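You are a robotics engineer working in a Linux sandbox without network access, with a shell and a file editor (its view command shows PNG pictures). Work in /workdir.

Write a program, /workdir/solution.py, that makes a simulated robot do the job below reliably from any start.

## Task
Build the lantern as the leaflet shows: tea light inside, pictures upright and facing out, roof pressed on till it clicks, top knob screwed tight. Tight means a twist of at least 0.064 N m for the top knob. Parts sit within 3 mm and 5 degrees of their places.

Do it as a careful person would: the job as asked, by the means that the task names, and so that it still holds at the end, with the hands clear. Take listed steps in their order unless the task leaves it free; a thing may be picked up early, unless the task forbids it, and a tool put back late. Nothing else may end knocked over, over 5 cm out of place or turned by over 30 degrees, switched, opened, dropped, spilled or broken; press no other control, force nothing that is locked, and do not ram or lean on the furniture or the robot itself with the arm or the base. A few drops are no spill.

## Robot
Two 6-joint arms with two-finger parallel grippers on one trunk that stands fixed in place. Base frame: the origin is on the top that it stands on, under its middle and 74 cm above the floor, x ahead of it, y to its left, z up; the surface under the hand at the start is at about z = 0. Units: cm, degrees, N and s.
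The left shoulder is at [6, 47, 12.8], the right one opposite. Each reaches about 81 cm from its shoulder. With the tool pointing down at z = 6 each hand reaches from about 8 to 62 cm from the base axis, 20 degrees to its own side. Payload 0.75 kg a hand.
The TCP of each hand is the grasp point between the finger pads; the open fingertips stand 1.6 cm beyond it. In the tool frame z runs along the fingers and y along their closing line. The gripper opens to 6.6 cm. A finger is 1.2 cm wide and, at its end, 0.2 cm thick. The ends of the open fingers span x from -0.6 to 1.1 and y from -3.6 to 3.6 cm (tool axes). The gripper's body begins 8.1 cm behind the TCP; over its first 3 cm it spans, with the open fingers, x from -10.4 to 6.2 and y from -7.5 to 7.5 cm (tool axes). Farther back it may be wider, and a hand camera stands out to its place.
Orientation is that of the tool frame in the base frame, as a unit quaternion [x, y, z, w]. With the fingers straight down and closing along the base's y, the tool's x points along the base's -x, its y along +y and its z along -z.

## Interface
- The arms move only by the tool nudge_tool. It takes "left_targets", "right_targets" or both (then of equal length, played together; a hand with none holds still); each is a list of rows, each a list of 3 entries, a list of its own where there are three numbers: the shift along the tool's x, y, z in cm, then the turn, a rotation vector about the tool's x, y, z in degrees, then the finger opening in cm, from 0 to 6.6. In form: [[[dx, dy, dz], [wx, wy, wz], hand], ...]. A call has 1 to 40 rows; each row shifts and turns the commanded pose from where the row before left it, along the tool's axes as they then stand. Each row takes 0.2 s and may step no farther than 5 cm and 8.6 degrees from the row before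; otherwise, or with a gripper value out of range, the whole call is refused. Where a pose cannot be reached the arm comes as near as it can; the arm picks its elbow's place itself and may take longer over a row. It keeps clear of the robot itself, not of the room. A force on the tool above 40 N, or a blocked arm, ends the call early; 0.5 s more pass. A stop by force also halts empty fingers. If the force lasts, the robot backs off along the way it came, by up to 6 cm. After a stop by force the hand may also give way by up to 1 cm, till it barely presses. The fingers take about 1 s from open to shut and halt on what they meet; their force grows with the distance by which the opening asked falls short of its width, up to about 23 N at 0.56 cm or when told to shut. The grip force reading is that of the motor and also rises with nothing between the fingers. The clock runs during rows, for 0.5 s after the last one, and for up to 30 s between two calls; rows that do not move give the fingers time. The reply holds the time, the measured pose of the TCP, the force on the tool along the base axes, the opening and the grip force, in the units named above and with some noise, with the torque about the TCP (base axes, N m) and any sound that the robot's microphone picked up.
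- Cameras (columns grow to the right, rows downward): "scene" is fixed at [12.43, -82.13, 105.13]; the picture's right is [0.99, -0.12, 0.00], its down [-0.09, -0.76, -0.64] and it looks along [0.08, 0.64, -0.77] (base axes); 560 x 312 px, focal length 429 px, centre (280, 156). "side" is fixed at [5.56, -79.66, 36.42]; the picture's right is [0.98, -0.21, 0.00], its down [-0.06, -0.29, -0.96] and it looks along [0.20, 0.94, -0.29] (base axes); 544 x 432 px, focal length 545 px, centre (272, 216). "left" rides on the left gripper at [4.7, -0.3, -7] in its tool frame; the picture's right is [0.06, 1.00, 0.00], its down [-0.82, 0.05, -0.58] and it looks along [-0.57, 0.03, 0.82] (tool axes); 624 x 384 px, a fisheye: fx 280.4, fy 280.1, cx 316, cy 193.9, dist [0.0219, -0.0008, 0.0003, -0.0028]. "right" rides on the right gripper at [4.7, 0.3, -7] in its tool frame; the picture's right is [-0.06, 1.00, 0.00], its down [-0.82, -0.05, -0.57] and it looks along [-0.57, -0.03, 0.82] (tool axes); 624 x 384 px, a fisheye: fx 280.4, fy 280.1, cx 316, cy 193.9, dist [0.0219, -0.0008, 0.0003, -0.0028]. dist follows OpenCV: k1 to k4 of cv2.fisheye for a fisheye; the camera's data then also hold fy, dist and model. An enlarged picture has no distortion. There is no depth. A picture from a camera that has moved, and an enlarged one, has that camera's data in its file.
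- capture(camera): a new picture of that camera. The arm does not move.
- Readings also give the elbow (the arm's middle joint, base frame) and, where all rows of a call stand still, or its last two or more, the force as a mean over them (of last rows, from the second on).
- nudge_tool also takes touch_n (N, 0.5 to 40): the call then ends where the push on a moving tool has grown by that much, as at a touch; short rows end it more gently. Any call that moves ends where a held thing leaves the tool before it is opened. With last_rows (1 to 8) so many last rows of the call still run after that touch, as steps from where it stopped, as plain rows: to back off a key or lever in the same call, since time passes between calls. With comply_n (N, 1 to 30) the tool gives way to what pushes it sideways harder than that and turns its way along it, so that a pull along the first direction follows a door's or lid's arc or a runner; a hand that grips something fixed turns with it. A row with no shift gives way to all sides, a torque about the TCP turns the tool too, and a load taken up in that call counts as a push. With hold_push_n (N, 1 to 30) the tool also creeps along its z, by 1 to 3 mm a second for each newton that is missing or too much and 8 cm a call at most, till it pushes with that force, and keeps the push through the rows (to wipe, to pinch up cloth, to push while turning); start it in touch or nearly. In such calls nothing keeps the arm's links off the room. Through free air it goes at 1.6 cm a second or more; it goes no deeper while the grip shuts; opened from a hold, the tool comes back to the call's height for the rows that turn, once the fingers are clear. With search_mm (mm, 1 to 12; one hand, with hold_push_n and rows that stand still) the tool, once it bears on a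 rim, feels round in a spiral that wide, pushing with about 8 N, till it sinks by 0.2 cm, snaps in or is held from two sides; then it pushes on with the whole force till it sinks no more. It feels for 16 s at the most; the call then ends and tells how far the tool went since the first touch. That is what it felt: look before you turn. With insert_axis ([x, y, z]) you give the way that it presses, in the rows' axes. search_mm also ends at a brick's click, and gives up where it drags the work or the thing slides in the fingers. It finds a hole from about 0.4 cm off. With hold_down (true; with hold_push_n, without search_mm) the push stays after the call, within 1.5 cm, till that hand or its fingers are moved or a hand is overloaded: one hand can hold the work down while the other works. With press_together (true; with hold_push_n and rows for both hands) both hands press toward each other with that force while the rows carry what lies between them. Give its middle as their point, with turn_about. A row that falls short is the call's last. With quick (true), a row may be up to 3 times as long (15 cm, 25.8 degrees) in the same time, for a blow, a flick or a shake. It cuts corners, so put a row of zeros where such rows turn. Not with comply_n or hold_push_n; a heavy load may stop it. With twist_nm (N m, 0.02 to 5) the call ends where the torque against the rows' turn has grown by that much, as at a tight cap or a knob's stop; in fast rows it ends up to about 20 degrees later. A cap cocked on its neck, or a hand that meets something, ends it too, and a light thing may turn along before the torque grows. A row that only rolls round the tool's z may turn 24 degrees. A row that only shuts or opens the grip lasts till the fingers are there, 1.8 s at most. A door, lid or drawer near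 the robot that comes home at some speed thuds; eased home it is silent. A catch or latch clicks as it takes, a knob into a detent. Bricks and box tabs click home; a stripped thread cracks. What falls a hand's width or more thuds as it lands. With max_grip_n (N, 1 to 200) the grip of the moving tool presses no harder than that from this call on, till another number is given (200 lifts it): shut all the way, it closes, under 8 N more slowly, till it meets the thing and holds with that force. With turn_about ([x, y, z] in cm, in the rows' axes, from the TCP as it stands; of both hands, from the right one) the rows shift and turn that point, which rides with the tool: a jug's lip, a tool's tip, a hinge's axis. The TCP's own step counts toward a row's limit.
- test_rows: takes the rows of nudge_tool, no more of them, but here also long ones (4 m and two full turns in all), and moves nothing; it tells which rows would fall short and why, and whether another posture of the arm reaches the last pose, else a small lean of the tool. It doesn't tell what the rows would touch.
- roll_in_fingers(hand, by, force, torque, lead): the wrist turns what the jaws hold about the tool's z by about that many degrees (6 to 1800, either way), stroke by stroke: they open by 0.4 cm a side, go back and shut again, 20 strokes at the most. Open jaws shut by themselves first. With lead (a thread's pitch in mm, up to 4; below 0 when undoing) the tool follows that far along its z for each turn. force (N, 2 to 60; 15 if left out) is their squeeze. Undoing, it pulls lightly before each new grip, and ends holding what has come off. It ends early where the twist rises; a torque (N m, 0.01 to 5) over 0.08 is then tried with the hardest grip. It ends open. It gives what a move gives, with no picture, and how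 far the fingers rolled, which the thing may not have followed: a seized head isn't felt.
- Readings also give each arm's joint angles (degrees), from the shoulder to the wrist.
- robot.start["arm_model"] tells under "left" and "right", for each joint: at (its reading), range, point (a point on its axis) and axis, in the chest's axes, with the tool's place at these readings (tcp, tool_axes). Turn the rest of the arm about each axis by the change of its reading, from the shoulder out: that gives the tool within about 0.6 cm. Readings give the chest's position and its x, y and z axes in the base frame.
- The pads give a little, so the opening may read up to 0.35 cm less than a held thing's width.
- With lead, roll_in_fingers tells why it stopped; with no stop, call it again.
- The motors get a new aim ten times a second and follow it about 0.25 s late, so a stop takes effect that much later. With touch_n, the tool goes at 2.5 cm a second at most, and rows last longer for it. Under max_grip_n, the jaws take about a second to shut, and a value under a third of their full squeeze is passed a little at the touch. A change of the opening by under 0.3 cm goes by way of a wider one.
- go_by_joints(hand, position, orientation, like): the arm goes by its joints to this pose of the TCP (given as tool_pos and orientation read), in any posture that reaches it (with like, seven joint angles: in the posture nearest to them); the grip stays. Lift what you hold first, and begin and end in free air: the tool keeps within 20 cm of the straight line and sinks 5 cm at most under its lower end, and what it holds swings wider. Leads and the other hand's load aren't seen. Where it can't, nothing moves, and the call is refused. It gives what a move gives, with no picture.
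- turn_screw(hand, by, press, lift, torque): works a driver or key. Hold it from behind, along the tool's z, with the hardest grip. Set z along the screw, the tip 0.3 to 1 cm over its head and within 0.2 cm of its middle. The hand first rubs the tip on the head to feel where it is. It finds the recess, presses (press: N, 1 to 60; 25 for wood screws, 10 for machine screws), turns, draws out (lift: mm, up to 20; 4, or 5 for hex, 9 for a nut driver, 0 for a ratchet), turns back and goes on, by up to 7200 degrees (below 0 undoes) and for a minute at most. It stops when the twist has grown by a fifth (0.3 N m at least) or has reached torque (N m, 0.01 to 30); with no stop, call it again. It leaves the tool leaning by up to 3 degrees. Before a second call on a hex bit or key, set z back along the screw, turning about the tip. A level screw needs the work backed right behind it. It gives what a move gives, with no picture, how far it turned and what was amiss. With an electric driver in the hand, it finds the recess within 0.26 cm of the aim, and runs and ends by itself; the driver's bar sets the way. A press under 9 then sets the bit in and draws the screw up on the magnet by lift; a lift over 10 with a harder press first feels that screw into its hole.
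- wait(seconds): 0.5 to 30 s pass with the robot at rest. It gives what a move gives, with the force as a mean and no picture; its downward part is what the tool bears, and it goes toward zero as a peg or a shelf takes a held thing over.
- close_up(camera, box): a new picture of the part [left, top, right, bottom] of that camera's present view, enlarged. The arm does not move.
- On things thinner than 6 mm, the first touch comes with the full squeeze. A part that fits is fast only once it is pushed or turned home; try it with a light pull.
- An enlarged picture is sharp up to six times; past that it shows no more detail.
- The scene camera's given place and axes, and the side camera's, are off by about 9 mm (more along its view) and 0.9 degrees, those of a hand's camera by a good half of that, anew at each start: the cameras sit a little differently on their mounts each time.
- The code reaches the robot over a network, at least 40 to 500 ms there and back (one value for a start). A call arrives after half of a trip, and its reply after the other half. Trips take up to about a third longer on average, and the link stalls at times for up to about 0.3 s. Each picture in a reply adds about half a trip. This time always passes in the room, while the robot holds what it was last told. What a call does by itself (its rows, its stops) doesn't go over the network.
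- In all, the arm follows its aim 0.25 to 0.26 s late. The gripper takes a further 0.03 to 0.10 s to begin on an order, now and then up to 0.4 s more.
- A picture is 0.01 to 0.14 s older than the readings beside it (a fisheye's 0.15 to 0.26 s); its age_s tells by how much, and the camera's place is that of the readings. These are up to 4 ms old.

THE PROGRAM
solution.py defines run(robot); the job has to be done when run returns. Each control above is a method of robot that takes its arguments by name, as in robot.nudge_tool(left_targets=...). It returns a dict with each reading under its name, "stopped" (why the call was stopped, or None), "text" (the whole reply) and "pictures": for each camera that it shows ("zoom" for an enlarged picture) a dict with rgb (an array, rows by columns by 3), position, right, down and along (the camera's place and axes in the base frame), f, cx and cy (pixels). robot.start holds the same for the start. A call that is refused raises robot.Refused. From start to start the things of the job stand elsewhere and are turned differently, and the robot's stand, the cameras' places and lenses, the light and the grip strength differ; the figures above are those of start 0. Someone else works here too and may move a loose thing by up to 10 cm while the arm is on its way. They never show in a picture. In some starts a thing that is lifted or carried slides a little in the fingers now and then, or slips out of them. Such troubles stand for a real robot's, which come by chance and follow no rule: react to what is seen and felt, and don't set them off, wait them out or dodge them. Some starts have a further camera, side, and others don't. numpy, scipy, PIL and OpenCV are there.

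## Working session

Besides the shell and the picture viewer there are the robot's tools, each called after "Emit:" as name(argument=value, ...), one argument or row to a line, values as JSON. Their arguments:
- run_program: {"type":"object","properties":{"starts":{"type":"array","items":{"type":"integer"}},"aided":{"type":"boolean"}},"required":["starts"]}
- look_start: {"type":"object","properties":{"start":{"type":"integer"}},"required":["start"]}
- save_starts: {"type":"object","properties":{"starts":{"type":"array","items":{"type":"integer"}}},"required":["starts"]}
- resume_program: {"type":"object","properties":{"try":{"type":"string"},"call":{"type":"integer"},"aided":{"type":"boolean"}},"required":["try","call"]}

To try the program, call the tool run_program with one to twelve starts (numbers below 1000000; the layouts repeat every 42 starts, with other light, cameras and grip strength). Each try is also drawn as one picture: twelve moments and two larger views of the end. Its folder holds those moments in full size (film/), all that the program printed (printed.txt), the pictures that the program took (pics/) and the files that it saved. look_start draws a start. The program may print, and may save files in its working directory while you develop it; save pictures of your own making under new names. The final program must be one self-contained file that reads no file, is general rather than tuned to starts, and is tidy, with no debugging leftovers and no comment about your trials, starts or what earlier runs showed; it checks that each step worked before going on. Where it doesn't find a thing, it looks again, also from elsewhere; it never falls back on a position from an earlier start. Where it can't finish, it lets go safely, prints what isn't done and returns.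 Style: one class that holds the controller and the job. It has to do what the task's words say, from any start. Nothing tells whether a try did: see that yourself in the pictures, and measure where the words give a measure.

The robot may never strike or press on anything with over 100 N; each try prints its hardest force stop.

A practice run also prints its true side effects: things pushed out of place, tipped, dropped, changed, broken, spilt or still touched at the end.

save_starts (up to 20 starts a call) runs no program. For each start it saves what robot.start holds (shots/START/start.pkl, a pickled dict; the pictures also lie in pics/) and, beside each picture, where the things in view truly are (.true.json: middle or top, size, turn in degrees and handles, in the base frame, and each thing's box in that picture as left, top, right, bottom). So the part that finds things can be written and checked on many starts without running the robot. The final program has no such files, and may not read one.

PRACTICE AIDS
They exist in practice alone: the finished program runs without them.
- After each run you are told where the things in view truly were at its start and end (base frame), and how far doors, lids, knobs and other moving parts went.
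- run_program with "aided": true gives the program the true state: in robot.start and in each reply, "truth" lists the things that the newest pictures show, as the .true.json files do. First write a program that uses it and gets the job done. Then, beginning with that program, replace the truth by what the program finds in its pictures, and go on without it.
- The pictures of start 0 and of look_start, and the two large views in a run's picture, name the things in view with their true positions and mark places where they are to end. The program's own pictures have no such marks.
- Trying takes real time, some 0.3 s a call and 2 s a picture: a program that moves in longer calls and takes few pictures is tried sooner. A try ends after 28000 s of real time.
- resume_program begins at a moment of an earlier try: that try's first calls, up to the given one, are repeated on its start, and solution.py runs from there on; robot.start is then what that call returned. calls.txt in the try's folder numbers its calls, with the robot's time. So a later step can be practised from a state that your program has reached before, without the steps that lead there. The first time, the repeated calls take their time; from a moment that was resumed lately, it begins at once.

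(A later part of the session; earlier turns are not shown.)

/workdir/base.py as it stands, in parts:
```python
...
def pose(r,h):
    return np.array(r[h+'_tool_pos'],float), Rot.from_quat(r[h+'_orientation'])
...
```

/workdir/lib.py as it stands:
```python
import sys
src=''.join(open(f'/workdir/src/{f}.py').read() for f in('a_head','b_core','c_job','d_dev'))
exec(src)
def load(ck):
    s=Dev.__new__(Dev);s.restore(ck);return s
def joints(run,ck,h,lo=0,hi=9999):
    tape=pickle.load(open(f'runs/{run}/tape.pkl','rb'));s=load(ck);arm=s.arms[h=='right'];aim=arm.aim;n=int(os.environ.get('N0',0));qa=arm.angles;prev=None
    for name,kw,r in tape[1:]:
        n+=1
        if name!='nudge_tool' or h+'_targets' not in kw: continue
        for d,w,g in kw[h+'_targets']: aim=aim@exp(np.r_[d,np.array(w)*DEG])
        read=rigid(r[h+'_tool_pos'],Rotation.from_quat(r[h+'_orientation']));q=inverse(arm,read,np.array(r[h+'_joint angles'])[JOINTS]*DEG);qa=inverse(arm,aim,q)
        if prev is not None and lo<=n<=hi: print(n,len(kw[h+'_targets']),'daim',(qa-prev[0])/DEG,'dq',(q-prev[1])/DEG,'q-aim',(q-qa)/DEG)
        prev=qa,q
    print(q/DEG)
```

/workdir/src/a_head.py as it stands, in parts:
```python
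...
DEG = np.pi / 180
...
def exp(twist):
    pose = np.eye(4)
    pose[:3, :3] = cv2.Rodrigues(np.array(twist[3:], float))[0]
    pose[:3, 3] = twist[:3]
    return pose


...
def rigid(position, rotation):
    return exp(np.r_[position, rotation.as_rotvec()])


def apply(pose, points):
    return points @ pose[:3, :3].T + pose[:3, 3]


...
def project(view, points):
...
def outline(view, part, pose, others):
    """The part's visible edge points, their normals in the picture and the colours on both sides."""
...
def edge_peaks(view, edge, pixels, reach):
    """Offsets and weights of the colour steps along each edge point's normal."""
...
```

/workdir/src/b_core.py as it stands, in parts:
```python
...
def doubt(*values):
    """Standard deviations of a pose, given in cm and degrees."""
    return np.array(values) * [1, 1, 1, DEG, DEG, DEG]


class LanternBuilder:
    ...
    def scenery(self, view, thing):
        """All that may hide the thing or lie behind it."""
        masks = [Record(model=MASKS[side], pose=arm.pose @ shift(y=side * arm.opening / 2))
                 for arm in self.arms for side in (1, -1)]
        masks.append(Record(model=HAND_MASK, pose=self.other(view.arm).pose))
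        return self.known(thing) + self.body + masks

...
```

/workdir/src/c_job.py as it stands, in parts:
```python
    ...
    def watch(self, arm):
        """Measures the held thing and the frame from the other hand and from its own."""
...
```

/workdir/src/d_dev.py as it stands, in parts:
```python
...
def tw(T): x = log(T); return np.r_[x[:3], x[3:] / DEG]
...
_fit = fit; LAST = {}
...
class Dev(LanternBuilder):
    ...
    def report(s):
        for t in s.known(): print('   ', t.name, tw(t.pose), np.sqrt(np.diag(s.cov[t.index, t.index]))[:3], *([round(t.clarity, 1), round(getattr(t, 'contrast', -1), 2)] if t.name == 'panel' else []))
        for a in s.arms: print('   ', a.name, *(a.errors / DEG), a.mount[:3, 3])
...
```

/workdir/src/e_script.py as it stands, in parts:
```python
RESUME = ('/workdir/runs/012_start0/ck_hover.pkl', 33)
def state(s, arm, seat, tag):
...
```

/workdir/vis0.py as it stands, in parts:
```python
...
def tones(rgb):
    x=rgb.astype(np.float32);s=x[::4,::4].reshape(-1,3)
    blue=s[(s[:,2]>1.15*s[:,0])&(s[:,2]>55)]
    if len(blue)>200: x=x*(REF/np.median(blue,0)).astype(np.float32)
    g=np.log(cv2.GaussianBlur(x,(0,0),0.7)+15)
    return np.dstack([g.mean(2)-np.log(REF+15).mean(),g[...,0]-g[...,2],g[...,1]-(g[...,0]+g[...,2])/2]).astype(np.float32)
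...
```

Emit:
resume_program(
  try="012_start0",
  call=33,
)

```text
start 0: the program ran to its end; ended at 126 s after 80 calls; force stops 0; side effects: ln panel0 is still touched; picture: runs/016_start0/film.png
truly, at the start (base frame, cm): electric tea light middle [20.2, 13.3, 2.0], turned -21.0 degrees; picture panel middle [29.5, 25.0, 4.4], turned -90.0 degrees; picture panel middle [29.5, 15.0, 4.4], turned -90.0 degrees; picture panel middle [29.5, -15.0, 4.4], turned -90.0 degrees; picture panel middle [29.5, -25.0, 4.4], turned -90.0 degrees; lantern roof middle [19.6, 35.7, 2.8], turned -87.0 degrees; top knob middle [21.4, -32.0, 1.7], turned -175.0 degrees; lantern frame middle [24.5, 0.0, 5.1], turned -90.0 degrees; leaflet middle [56.3, -7.1, 13.3], turned -93.0 degrees
truly, at the end (base frame, cm): electric tea light middle [20.2, 13.3, 2.0], turned -21.0 degrees; picture panel middle [24.7, 3.8, 15.1], turned 180.0 degrees; picture panel middle [29.5, 15.0, 4.4], turned -90.0 degrees; picture panel middle [29.5, -15.0, 4.4], turned -90.0 degrees; picture panel middle [29.5, -25.0, 4.4], turned -90.0 degrees; lantern roof middle [19.6, 35.7, 2.8], turned -87.0 degrees; top knob middle [21.4, -32.0, 1.7], turned -175.0 degrees; lantern frame middle [24.6, 0.1, 5.1], turned -90.0 degrees; leaflet middle [56.3, -7.1, 13.3], turned -93.0 degrees
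n  [91] off [-0.03  0.02  7.86  0.03  0.05 -0.05] lag [0.12 0.2  0.39] F [4.0, -10.6, 3.9]
down  [92] off [ 0.    0.01  7.55  0.04  0.04 -0.19] lag [0.11 0.18 0.39] F [1.6, -8.1, 1.8]
down  [93] off [-0.01  0.02  7.28  0.05  0.15 -0.22] lag [0.12 0.17 0.36] F [4.2, -9.5, 3.1]
   m[95] l f656 frame     NO sup 0.49 n 249 chi 1 [-0.01 -0.   -0.02  0.   -0.09  0.06]
seen  [95] off [-0.05  0.02  7.23  0.27  0.2  -0.12] lag [0.12 0.17 0.36] F [4.2, -9.5, 3.1]
--- 0.7 0.15
up    [96] off [ 0.24  0.08  9.93  0.5  -0.33 -0.22] lag [ 0.12 -0.02  0.91] F [-0.8, 1.5, -6.1]
rev   [97] off [-0.01 -0.11  9.6   0.04  0.13  0.21] lag [-0.01  0.07  0.44] F [5.8, -11.2, 3.8]
   m[98] r f470 panel     NO sup 0.49 n 57 chi 1 [-0.01 -0.06  0.06  0.11  0.07  0.05]
   m[99] l f656 frame     NO sup 0.48 n 332 chi 1 [-0.01 -0.02 -0.02  0.   -0.11  0.06]
seen  [99] off [-0.02 -0.15  9.67 -0.04  0.32  0.15] lag [-0.01  0.07  0.44] F [5.8, -11.2, 3.8]
down  [100] off [-0.01 -0.11  9.34 -0.04  0.32  0.24] lag [-0.08  0.04  0.36] F [4.0, -7.7, 2.5]
down  [101] off [ 0.   -0.1   9.33 -0.28  0.21  0.24] lag [-0.1   0.03 -0.03] F [3.0, -5.6, 2.6]
down  [102] off [-0.01 -0.09  9.12 -0.27  0.2  -0.  ] lag [-0.14  0.02 -0.22] F [3.4, -5.7, 3.7]
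down  [103] off [-0.07  0.05  8.73 -0.04  0.31 -0.04] lag [-0.07  0.06 -0.24] F [0.8, -1.5, 1.2]
down  [104] off [-0.04  0.03  8.71 -0.04  0.19 -0.04] lag [-0.05  0.07 -0.37] F [0.9, -2.5, 3.2]
   m[105] r f497 panel     NO sup 0.47 n 59 chi 1 [ 0.   -0.03 -0.    0.31  0.03  0.02]
   m[106] l f656 frame     NO sup 0.49 n 293 chi 1 [-0.02 -0.01 -0.   -0.01 -0.06  0.04]
seen  [106] off [-0.05  0.02  8.7   0.    0.2  -0.08] lag [-0.05  0.07 -0.37] F [0.9, -2.5, 3.2]
--- 0.4 0.15
up    [107] off [ 0.35  0.19  9.94  0.23 -0.64 -0.23] lag [ 0.09 -0.2   0.2 ] F [-3.0, 7.2, -5.0]
rev   [108] off [-0.04  0.03  9.84  0.01  0.16 -0.14] lag [ 0.03 -0.05 -0.51] F [-0.7, 1.4, 2.6]
   m[109] r f465 panel     NO sup 0.47 n 58 chi 1 [ 0.01 -0.05  0.04  0.17 -0.02  0.12]
seen  [110] off [-0.04 -0.01  9.86  0.06  0.21 -0.13] lag [ 0.03 -0.05 -0.51] F [-0.7, 1.4, 2.6]
down  [111] off [-0.09 -0.06  9.42 -0.05  0.2  -0.16] lag [-0.02  0.   -0.48] F [0.8, -2.5, 4.1]
   m[112] r f475 panel     NO sup 0.48 n 58 chi 0 [ 0.01 -0.    0.    0.25 -0.09  0.07]
   m[113] l f656 frame     NO sup 0.49 n 310 chi 1 [-0.01 -0.01 -0.   -0.04 -0.03  0.01]
seen  [113] off [-0.09 -0.03  9.39  0.06  0.22 -0.16] lag [-0.02  0.   -0.48] F [0.8, -2.5, 4.1]
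calls 113 pictures 30 cpu 6 clock 125.9
```

```bash
cd /workdir && grep -v "   m\[" runs/016_start0/printed.txt | cut -c1-150
```

```text
--- 0.7 0.15
up    [36] off [-0.08  0.04  9.81  0.63 -0.02 -0.19] lag [ 0.1  -0.09  0.27] F [-3.8, 8.5, -5.2]
rev   [37] off [-0.05 -0.08  9.06  0.31 -0.13  0.09] lag [-0.02 -0.06  0.21] F [3.6, -8.0, 3.7]
seen  [39] off [-0.14  0.04  9.16  0.75  0.12  0.32] lag [-0.02 -0.06  0.21] F [3.6, -8.0, 3.7]
down  [40] off [-0.09 -0.08  8.83  0.54  0.11  0.29] lag [-0.16 -0.02  0.12] F [3.5, -7.6, 3.1]
down  [41] off [ 0.   -0.02  8.37 -0.04 -0.35 -0.19] lag [-0.13  0.    0.44] F [4.8, -10.8, 3.3]
down  [42] off [ 0.07  0.01  8.2   0.08 -0.47 -0.2 ] lag [-0.12 -0.02  0.46] F [4.8, -12.1, 3.2]
down  [43] off [-0.07 -0.02  8.01 -0.14 -0.12  0.12] lag [-0.13  0.08  0.49] F [4.2, -10.5, 2.8]
down  [44] off [-0.08  0.05  7.89 -0.02 -0.12  0.11] lag [-0.08  0.15  0.47] F [4.8, -12.0, 3.2]
down  [45] off [-0.    0.08  7.55 -0.    0.1   0.06] lag [-0.02  0.12  0.66] F [5.2, -12.9, 2.1]
down  [46] off [ 0.03  0.06  7.48  0.01  0.09 -0.06] lag [0.02 0.09 0.58] F [4.7, -12.7, 3.3]
down  [47] off [ 0.01  0.05  7.33  0.01  0.09 -0.07] lag [0.05 0.08 0.57] F [2.6, -6.7, -0.5]
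seen  [49] off [-0.01  0.01  7.3  -0.07  0.23  0.2 ] lag [0.05 0.08 0.57] F [2.6, -6.7, -0.5]
--- 0.4 0.15
up    [50] off [ 0.17  0.11 10.16  0.08 -0.19  0.14] lag [ 0.13 -0.04  0.91] F [-0.9, 1.7, -5.0]
rev   [51] off [-0.07  0.04  9.82 -0.01  0.26  0.09] lag [0.11 0.08 0.44] F [5.8, -9.5, 3.5]
seen  [53] off [-0.11 -0.    9.88 -0.03  0.46  0.15] lag [0.11 0.08 0.44] F [5.8, -9.5, 3.5]
down  [54] off [-0.16 -0.03  9.68  0.1   0.57  0.13] lag [0.06 0.13 0.24] F [4.4, -8.9, 3.9]
down  [55] off [-0.   -0.1   9.29 -0.14  0.22  0.22] lag [0.01 0.05 0.23] F [4.1, -8.7, 3.9]
down  [56] off [ 0.06 -0.06  8.9  -0.12  0.2  -0.28] lag [ 0.02 -0.02  0.21] F [-2.0, 1.8, -2.7]
down  [57] off [ 0.06 -0.06  8.9  -0.12  0.2  -0.28] lag [ 0.   -0.06  0.06] F [0.9, -1.9, 0.8]
down  [58] off [ 0.07 -0.05  8.9  -0.13  0.21  0.18] lag [-0.01 -0.1  -0.09] F [0.3, -0.7, 1.0]
down  [59] off [ 0.07 -0.05  8.89 -0.13  0.21  0.29] lag [-0.03 -0.14 -0.23] F [0.0, 1.1, 1.5]
down  [60] off [ 0.05 -0.06  8.88 -0.12  0.2   0.06] lag [-0.05 -0.15 -0.37] F [-0.4, -0.4, 2.2]
seen  [62] off [ 0.04 -0.08  8.87 -0.24  0.1  -0.07] lag [-0.05 -0.15 -0.37] F [-0.4, -0.4, 2.2]
--- 1.0 0.15
up    [63] off [ 0.11 -0.03 10.15 -0.11 -0.05 -0.11] lag [-0.05 -0.23 -0.02] F [-4.1, 10.5, -5.4]
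rev   [64] off [-0.02 -0.07  9.73 -0.21  0.17 -0.15] lag [-0.09 -0.17 -0.4 ] F [2.1, -2.4, 4.1]
seen  [66] off [-0.04 -0.11  9.79 -0.73  0.14 -0.17] lag [-0.09 -0.17 -0.4 ] F [2.1, -2.4, 4.1]
down  [67] off [ 0.01  0.13  9.27 -0.04 -0.23 -0.2 ] lag [ 0.05 -0.15 -0.29] F [-3.7, 8.6, -2.8]
down  [68] off [-0.18  0.11  8.98 -0.04  0.11 -0.  ] lag [ 0.15  0.02 -0.4 ] F [0.7, -3.7, 3.2]
seen  [70] off [-0.16  0.1   8.94  0.12  0.1   0.04] lag [ 0.15  0.02 -0.4 ] F [0.7, -3.7, 3.2]
--- 0.7 0.3
up    [71] off [ 0.11  0.22  9.94  0.35 -0.39  0.1 ] lag [ 0.28 -0.1   0.16] F [-2.6, 3.5, -1.3]
rev   [72] off [-0.12  0.09  9.41  0.25  0.05  0.04] lag [ 0.24  0.05 -0.13] F [1.1, -4.6, 2.3]
seen  [74] off [-0.13  0.1   9.44  0.3   0.08  0.02] lag [ 0.24  0.05 -0.13] F [1.1, -4.6, 2.3]
down  [75] off [-0.04  0.01  8.8   0.19 -0.05  0.09] lag [0.2  0.05 0.1 ] F [2.8, -7.8, 3.1]
down  [76] off [ 0.01  0.05  8.34  0.19 -0.18  0.05] lag [0.22 0.06 0.25] F [3.5, -9.1, 4.5]
down  [77] off [-0.02  0.03  8.23  0.2  -0.07 -0.07] lag [0.21 0.08 0.05] F [2.9, -7.9, 3.5]
down  [78] off [-0.02  0.01  7.88  0.2  -0.08 -0.1 ] lag [0.19 0.11 0.1 ] F [2.7, -4.4, 2.6]
down  [79] off [ 0.01 -0.01  7.54  0.09 -0.08 -0.13] lag [0.17 0.1  0.13] F [2.5, -7.9, 3.2]
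down  [80] off [-0.09 -0.08  7.17 -0.02  0.14  0.07] lag [0.09 0.17 0.19] F [2.9, -7.3, 3.3]
seen  [82] off [-0.09 -0.08  7.18 -0.07 -0.1   0.18] lag [0.09 0.17 0.19] F [2.9, -7.3, 3.3]
--- 0.4 0.3
up    [83] off [ 0.14  0.07  9.85 -0.07 -0.73  0.11] lag [0.19 0.09 0.83] F [-2.0, 2.7, -3.8]
rev   [84] off [-0.14 -0.1   9.52 -0.27 -0.06  0.07] lag [0.08 0.26 0.35] F [3.0, -8.8, 3.4]
seen  [86] off [-0.2  -0.16  9.62 -0.81  0.22  0.11] lag [0.08 0.26 0.35] F [3.0, -8.8, 3.4]
down  [87] off [-0.03 -0.07  9.04 -0.46 -0.03  0.06] lag [0.1  0.2  0.53] F [5.5, -12.5, 2.4]
down  [88] off [ 0.07 -0.05  8.59 -0.46 -0.27  0.03] lag [0.12 0.14 0.57] F [5.7, -12.9, 3.6]
down  [89] off [-0.05 -0.03  8.49 -0.09  0.06  0.01] lag [0.1  0.21 0.36] F [4.9, -11.0, 2.9]
down  [90] off [ 0.01 -0.    8.1  -0.09  0.05 -0.14] lag [0.11 0.16 0.45] F [4.8, -11.1, 3.4]
down  [91] off [-0.03  0.02  7.86  0.03  0.05 -0.05] lag [0.12 0.2  0.39] F [4.0, -10.6, 3.9]
down  [92] off [ 0.    0.01  7.55  0.04  0.04 -0.19] lag [0.11 0.18 0.39] F [1.6, -8.1, 1.8]
down  [93] off [-0.01  0.02  7.28  0.05  0.15 -0.22] lag [0.12 0.17 0.36] F [4.2, -9.5, 3.1]
seen  [95] off [-0.05  0.02  7.23  0.27  0.2  -0.12] lag [0.12 0.17 0.36] F [4.2, -9.5, 3.1]
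--- 0.7 0.15
up    [96] off [ 0.24  0.08  9.93  0.5  -0.33 -0.22] lag [ 0.12 -0.02  0.91] F [-0.8, 1.5, -6.1]
rev   [97] off [-0.01 -0.11  9.6   0.04  0.13  0.21] lag [-0.01  0.07  0.44] F [5.8, -11.2, 3.8]
seen  [99] off [-0.02 -0.15  9.67 -0.04  0.32  0.15] lag [-0.01  0.07  0.44] F [5.8, -11.2, 3.8]
down  [100] off [-0.01 -0.11  9.34 -0.04  0.32  0.24] lag [-0.08  0.04  0.36] F [4.0, -7.7, 2.5]
down  [101] off [ 0.   -0.1   9.33 -0.28  0.21  0.24] lag [-0.1   0.03 -0.03] F [3.0, -5.6, 2.6]
down  [102] off [-0.01 -0.09  9.12 -0.27  0.2  -0.  ] lag [-0.14  0.02 -0.22] F [3.4, -5.7, 3.7]
down  [103] off [-0.07  0.05  8.73 -0.04  0.31 -0.04] lag [-0.07  0.06 -0.24] F [0.8, -1.5, 1.2]
down  [104] off [-0.04  0.03  8.71 -0.04  0.19 -0.04] lag [-0.05  0.07 -0.37] F [0.9, -2.5, 3.2]
seen  [106] off [-0.05  0.02  8.7   0.    0.2  -0.08] lag [-0.05  0.07 -0.37] F [0.9, -2.5, 3.2]
--- 0.4 0.15
up    [107] off [ 0.35  0.19  9.94  0.23 -0.64 -0.23] lag [ 0.09 -0.2   0.2 ] F [-3.0, 7.2, -5.0]
rev   [108] off [-0.04  0.03  9.84  0.01  0.16 -0.14] lag [ 0.03 -0.05 -0.51] F [-0.7, 1.4, 2.6]
seen  [110] off [-0.04 -0.01  9.86  0.06  0.21 -0.13] lag [ 0.03 -0.05 -0.51] F [-0.7, 1.4, 2.6]
down  [111] off [-0.09 -0.06  9.42 -0.05  0.2  -0.16] lag [-0.02  0.   -0.48] F [0.8, -2.5, 4.1]
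seen  [113] off [-0.09 -0.03  9.39  0.06  0.22 -0.16] lag [-0.02  0.   -0.48] F [0.8, -2.5, 4.1]
calls 113 pictures 30 cpu 6 clock 125.9
```

```bash
cd /workdir && cat > t_sup.py <<'EOF'
from lib import *
s=load('runs/012_start0/ck_hover.pkl')
tape=pickle.load(open('runs/016_start0/tape.pkl','rb'))
class Rep:
    def __init__(s,tape): s.t=tape; s.i=0; s.n=33
    def __getattr__(s,name):
        def call(**kw):
            s.i+=1; s.n+=1; assert s.t[s.i][0]==name,(s.t[s.i][0],name); return s.t[s.i][2]
        return call
s.robot=Rep(tape); arm=s.arms[0]
views=[]
L=s.look
def look(*a,**k):
    v=L(*a,**k); views.append(v); return v
s.look=look
s.watch(arm)
def show(view,things,sc=2):
    im=cv2.resize(np.ascontiguousarray((255*(np.clip(view.smooth[...,::-1],0,255)/255.)**0.6).astype(np.uint8)),None,fx=sc,fy=sc,interpolation=cv2.INTER_CUBIC)
    view.pose=view.arm.pose@view.arm.mount
    for t in things:
        e=outline(view,t.model,t.pose,s.scenery(view,t)); px=project(view,apply(t.pose,e.points))
        o,w=edge_peaks(view,e,px,5); w=w*np.exp(-0.5*(o/0.85)**2); tot=w.sum(1); f=tot/(tot+.15)
        for p,ff,b in zip(px,f,e.left!=e.right):
            cv2.circle(im,(int(((p[0]+.5)*sc-.5)*8),int(((p[1]+.5)*sc-.5)*8)),14 if b else 8,(0,int(255*ff),int(255*(1-ff))),-1,cv2.LINE_AA,3)
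    return im
cv2.imwrite('tmp/a.jpg',show(views[1],[s.nest,s.frame,arm.load]))
print(views[1].gain, views[1].tones[300,200],views[1].tones[100,200])
EOF
python3 t_sup.py
```

```text
   m[34] r f479 nest      ok sup 0.89 n 148 chi 7 [-0.   -0.04  0.01  0.23 -0.02  0.23]
   m[34] r f479 frame     ok sup 0.96 n 506 chi 0 [ 0.01  0.   -0.   -0.02 -0.05 -0.03]
   m[34] r f479 panel     ok sup 0.57 n 54 chi 0 [-0.    0.   -0.01 -0.    0.01  0.03]
   m[35] l f656 nest      NO sup 0.46 n 44 chi 1 [ 0.02 -0.01  0.01 -0.04 -0.03 -0.01]
   m[35] l f656 frame     ok sup 0.57 n 291 chi 17 [ 0.05  0.03 -0.06 -0.06  0.25  0.37]
   m[35] l f656 panel     ok sup 0.96 n 31 chi 0 [-0.    0.01 -0.    0.04  0.05 -0.08]
[0.86 0.88 0.95] [-0.77  0.04 -0.02] [-0.23 -0.02 -0.02]
```

View /workdir/tmp/a.jpg

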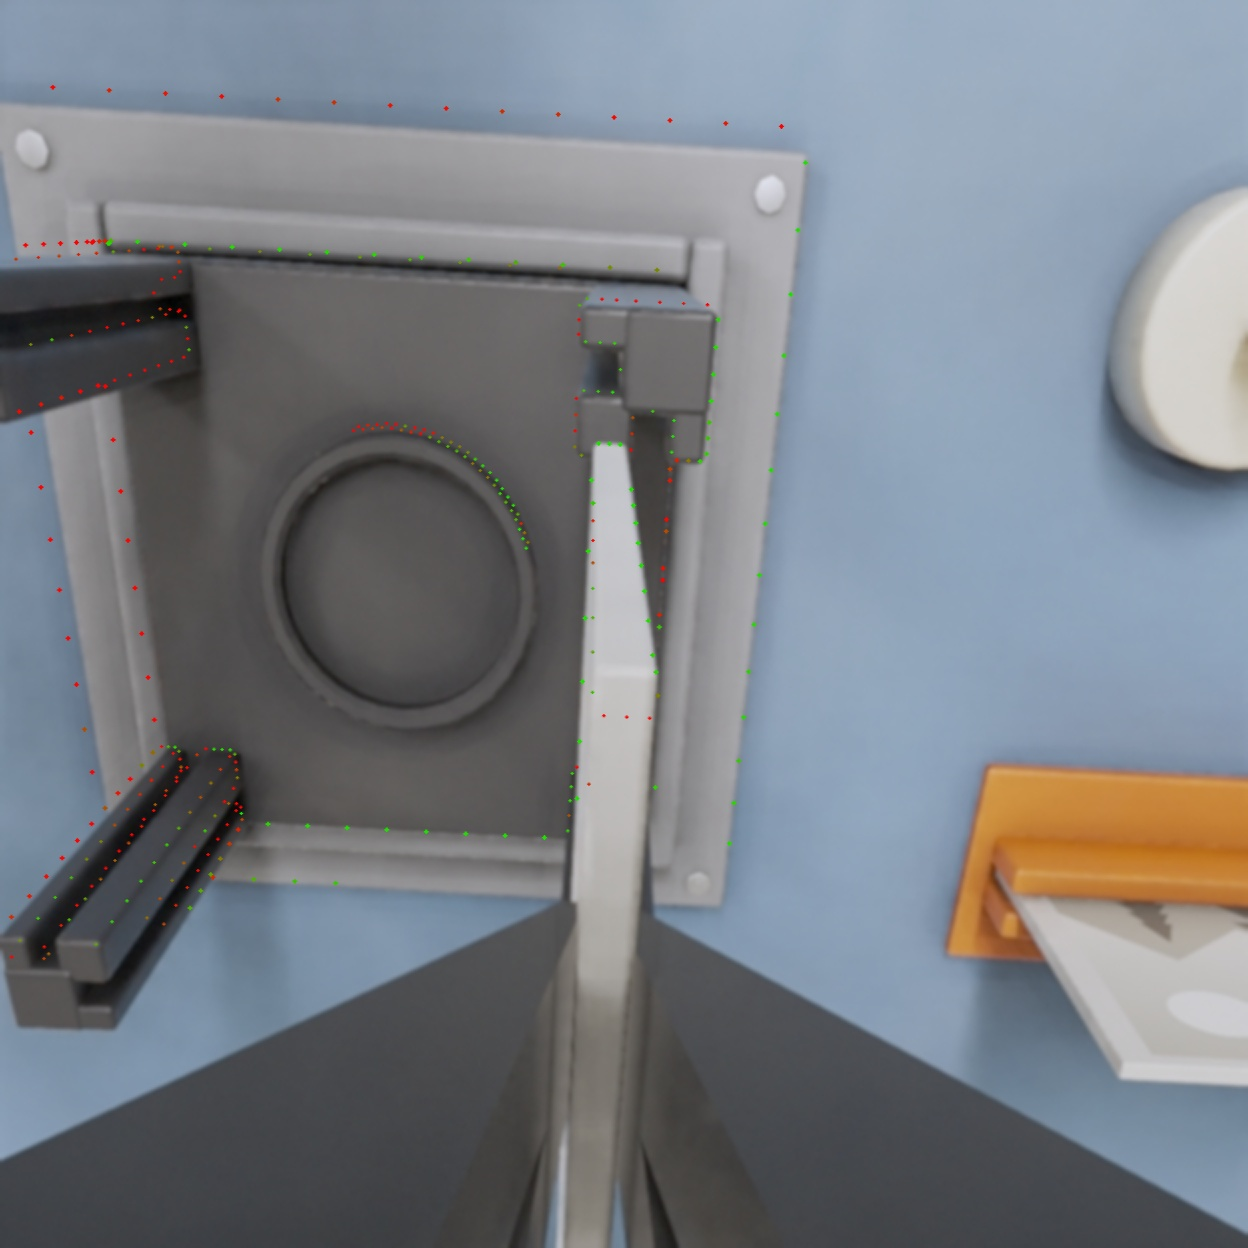

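```bash
cd /workdir && cat >> t_sup.py <<'EOF'
for v,i in zip(views,(1,2)):
    p=tape[i][2]['pictures']['zoom']; a=v.arm
    P=rigid(p['position'],Rotation.from_matrix(np.c_[p['right'],p['down'],p['along']]))
    print('zoom in tool',tw(inv(a.read)@P),'mount',tw(a.mount),p['f'],p['cx'],p['cy'],p.get('age_s'),tape[i][1])
    for t in (s.nest,s.frame):
        tws,c,sup=_fit(v,t.model,t.pose,s.scenery(v,t),np.diag(doubt(.5,.5,.5,1.5,1.5,1.5)**2))
        print(t.name,'free',np.r_[tws[:3],tws[3:]/DEG],np.sqrt(np.diag(c))/doubt(1,1,1,1,1,1),round(sup,2), 'cam in thing',tw(inv(t.pose@exp(tws))@v.pose)[:3],'believed',tw(inv(t.pose)@v.pose)[:3])
s.report()
for a in s.arms: print(np.sqrt(np.diag(s.cov[a.index,a.index]))/np.r_[[DEG]*18,1,1,1,DEG,DEG,DEG])
EOF
python3 t_sup.py | tail -26; ls runs
```

```text
   m[34] r f479 nest      ok sup 0.89 n 148 chi 7 [-0.   -0.04  0.01  0.23 -0.02  0.23]
   m[34] r f479 frame     ok sup 0.96 n 506 chi 0 [ 0.01  0.   -0.   -0.02 -0.05 -0.03]
   m[34] r f479 panel     ok sup 0.57 n 54 chi 0 [-0.    0.   -0.01 -0.    0.01  0.03]
   m[35] l f656 nest      NO sup 0.46 n 44 chi 1 [ 0.02 -0.01  0.01 -0.04 -0.03 -0.01]
   m[35] l f656 frame     ok sup 0.57 n 291 chi 17 [ 0.05  0.03 -0.06 -0.06  0.25  0.37]
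   m[35] l f656 panel     ok sup 0.96 n 31 chi 0 [-0.    0.01 -0.    0.04  0.05 -0.08]
[0.86 0.88 0.95] [-0.77  0.04 -0.02] [-0.23 -0.02 -0.02]
zoom in tool [  4.81   0.34  -6.99 -26.83 -28.46  90.19] mount [  4.05   0.36  -7.02 -26.73 -28.34  90.08] 479.0 402.1 461.5 0.195 {'camera': 'right', 'box': [146, 0, 420, 274]}
003_start0
004_start0
005_start0
006_start0
007_start17
008_start0
009_start0
010_start0
011_start0
012_start0
013_start0
014_start0
015_start0
016_start0Traceback (most recent call last):
  File "/workdir/t_sup.py", line 33, in <module>
    tws,c,sup=_fit(v,t.model,t.pose,s.scenery(v,t),np.diag(doubt(.5,.5,.5,1.5,1.5,1.5)**2))
              ^^^^
NameError: name '_fit' is not defined. Did you mean: 'fit'?
```

```bash
cd /workdir && sed -i 's/=_fit(v/=fit(v/' t_sup.py && python3 t_sup.py | tail -24
```

```text
   m[35] l f656 panel     ok sup 0.96 n 31 chi 0 [-0.    0.01 -0.    0.04  0.05 -0.08]
[0.86 0.88 0.95] [-0.77  0.04 -0.02] [-0.23 -0.02 -0.02]
zoom in tool [  4.81   0.34  -6.99 -26.83 -28.46  90.19] mount [  4.05   0.36  -7.02 -26.73 -28.34  90.08] 479.0 402.1 461.5 0.195 {'camera': 'right', 'box': [146, 0, 420, 274]}
nest free [ 0.02 -0.07  0.02  0.42  0.04  0.29] [0.02 0.01 0.03 0.16 0.16 0.1 ] 0.89 cam in thing [-14.2   -9.4   20.18] believed [-14.12  -9.69  20.14]
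frame free [ 0.03 -0.03 -0.   -0.01 -0.08 -0.12] [0.02 0.02 0.02 0.09 0.1  0.08] 0.96 cam in thing [-14.14  -9.75  20.14] believed [-14.16  -9.74  20.12]
zoom in tool [  4.75  -0.28  -7.   -28.06 -26.45  83.66] mount [  4.49  -0.22  -6.37 -27.94 -26.97  83.84] 655.6 293.8 575.4 0.202 {'camera': 'left', 'box': [215, 0, 428, 212]}
nest free [ 0.25  0.05 -0.43  0.32 -0.39 -0.52] [0.01 0.01 0.06 1.   0.48 0.08] 0.93 cam in thing [-5.11  3.43 25.44] believed [-5.01  3.39 25.  ]
frame free [ 0.12  0.07 -0.28  0.43 -0.34  0.01] [0.01 0.01 0.04 0.11 0.09 0.07] 0.71 cam in thing [-5.05  3.47 25.27] believed [-5.08  3.35 24.99]
    nest [23.53 -0.33 -0.03 -0.01  0.11  0.75] [0.18 0.15 0.02]
    frame [23.57 -0.3  -0.02 -0.01  0.15  0.66] [0.18 0.15 0.02]
    rack [28.39 19.74  0.01 -0.05 -0.04  0.37] [0.21 0.16 0.02]
    rack [ 28.73 -20.26   0.     0.02  -0.01   0.59] [0.18 0.16 0.02]
    panel [  28.4    14.75    0.42   -0.67   -0.21 -179.61] [0.2  0.17 0.03] 4.9 0.57
    panel [23.61  3.08 11.28 -0.21  1.05 90.41] [0.02 0.02 0.04] 4.2 0.49
    panel [  28.79  -25.23    0.4    -0.09   -0.04 -179.4 ] [0.19 0.17 0.04] 4.2 0.5
    panel [  28.71  -15.26    0.41    0.33    0.21 -179.29] [0.18 0.16 0.04] 3.6 0.42
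    tea light [19.26 13.12 -0.   -0.   -0.01  0.  ] [0.2  0.16 0.02]
    roof [18.49 35.47  0.    0.01 -0.04  3.2 ] [0.24 0.17 0.02]
    top knob [ 20.89 -32.44   0.     0.    -0.     0.  ] [0.22 0.19 0.02]
    leaflet [46.5  -7.25  0.    0.    0.   -5.  ] [1.   1.   0.02]
    left [ 1.67 -0.73 -0.41 -2.1   1.86 -0.87] [ 0.    0.82 -0.01 -0.28  0.1   0.  ] [ 0.05  0.05 -0.09 -0.61 -0.42  0.01] [ 4.49 -0.22 -6.37]
    right [ 2.    0.11  0.15 -3.06  0.73  3.62] [ 0.   -0.32  0.19  0.31  0.52  0.  ] [ 0.19  0.01 -0.02  0.1   0.03 -0.13] [ 4.05  0.36 -7.02]
[0.26 0.81 1.42 0.18 0.23 0.39 2.   0.47 1.42 1.92 1.96 2.   0.12 0.18 0.2  0.18 0.2  0.2  0.03 0.02 0.01 0.12 0.16 0.06]
[0.29 0.89 1.43 0.2  0.24 0.37 2.   0.67 1.35 1.51 1.72 2.   0.12 0.16 0.21 0.25 0.24 0.23 0.03 0.02 0.01 0.11 0.17 0.07]
```

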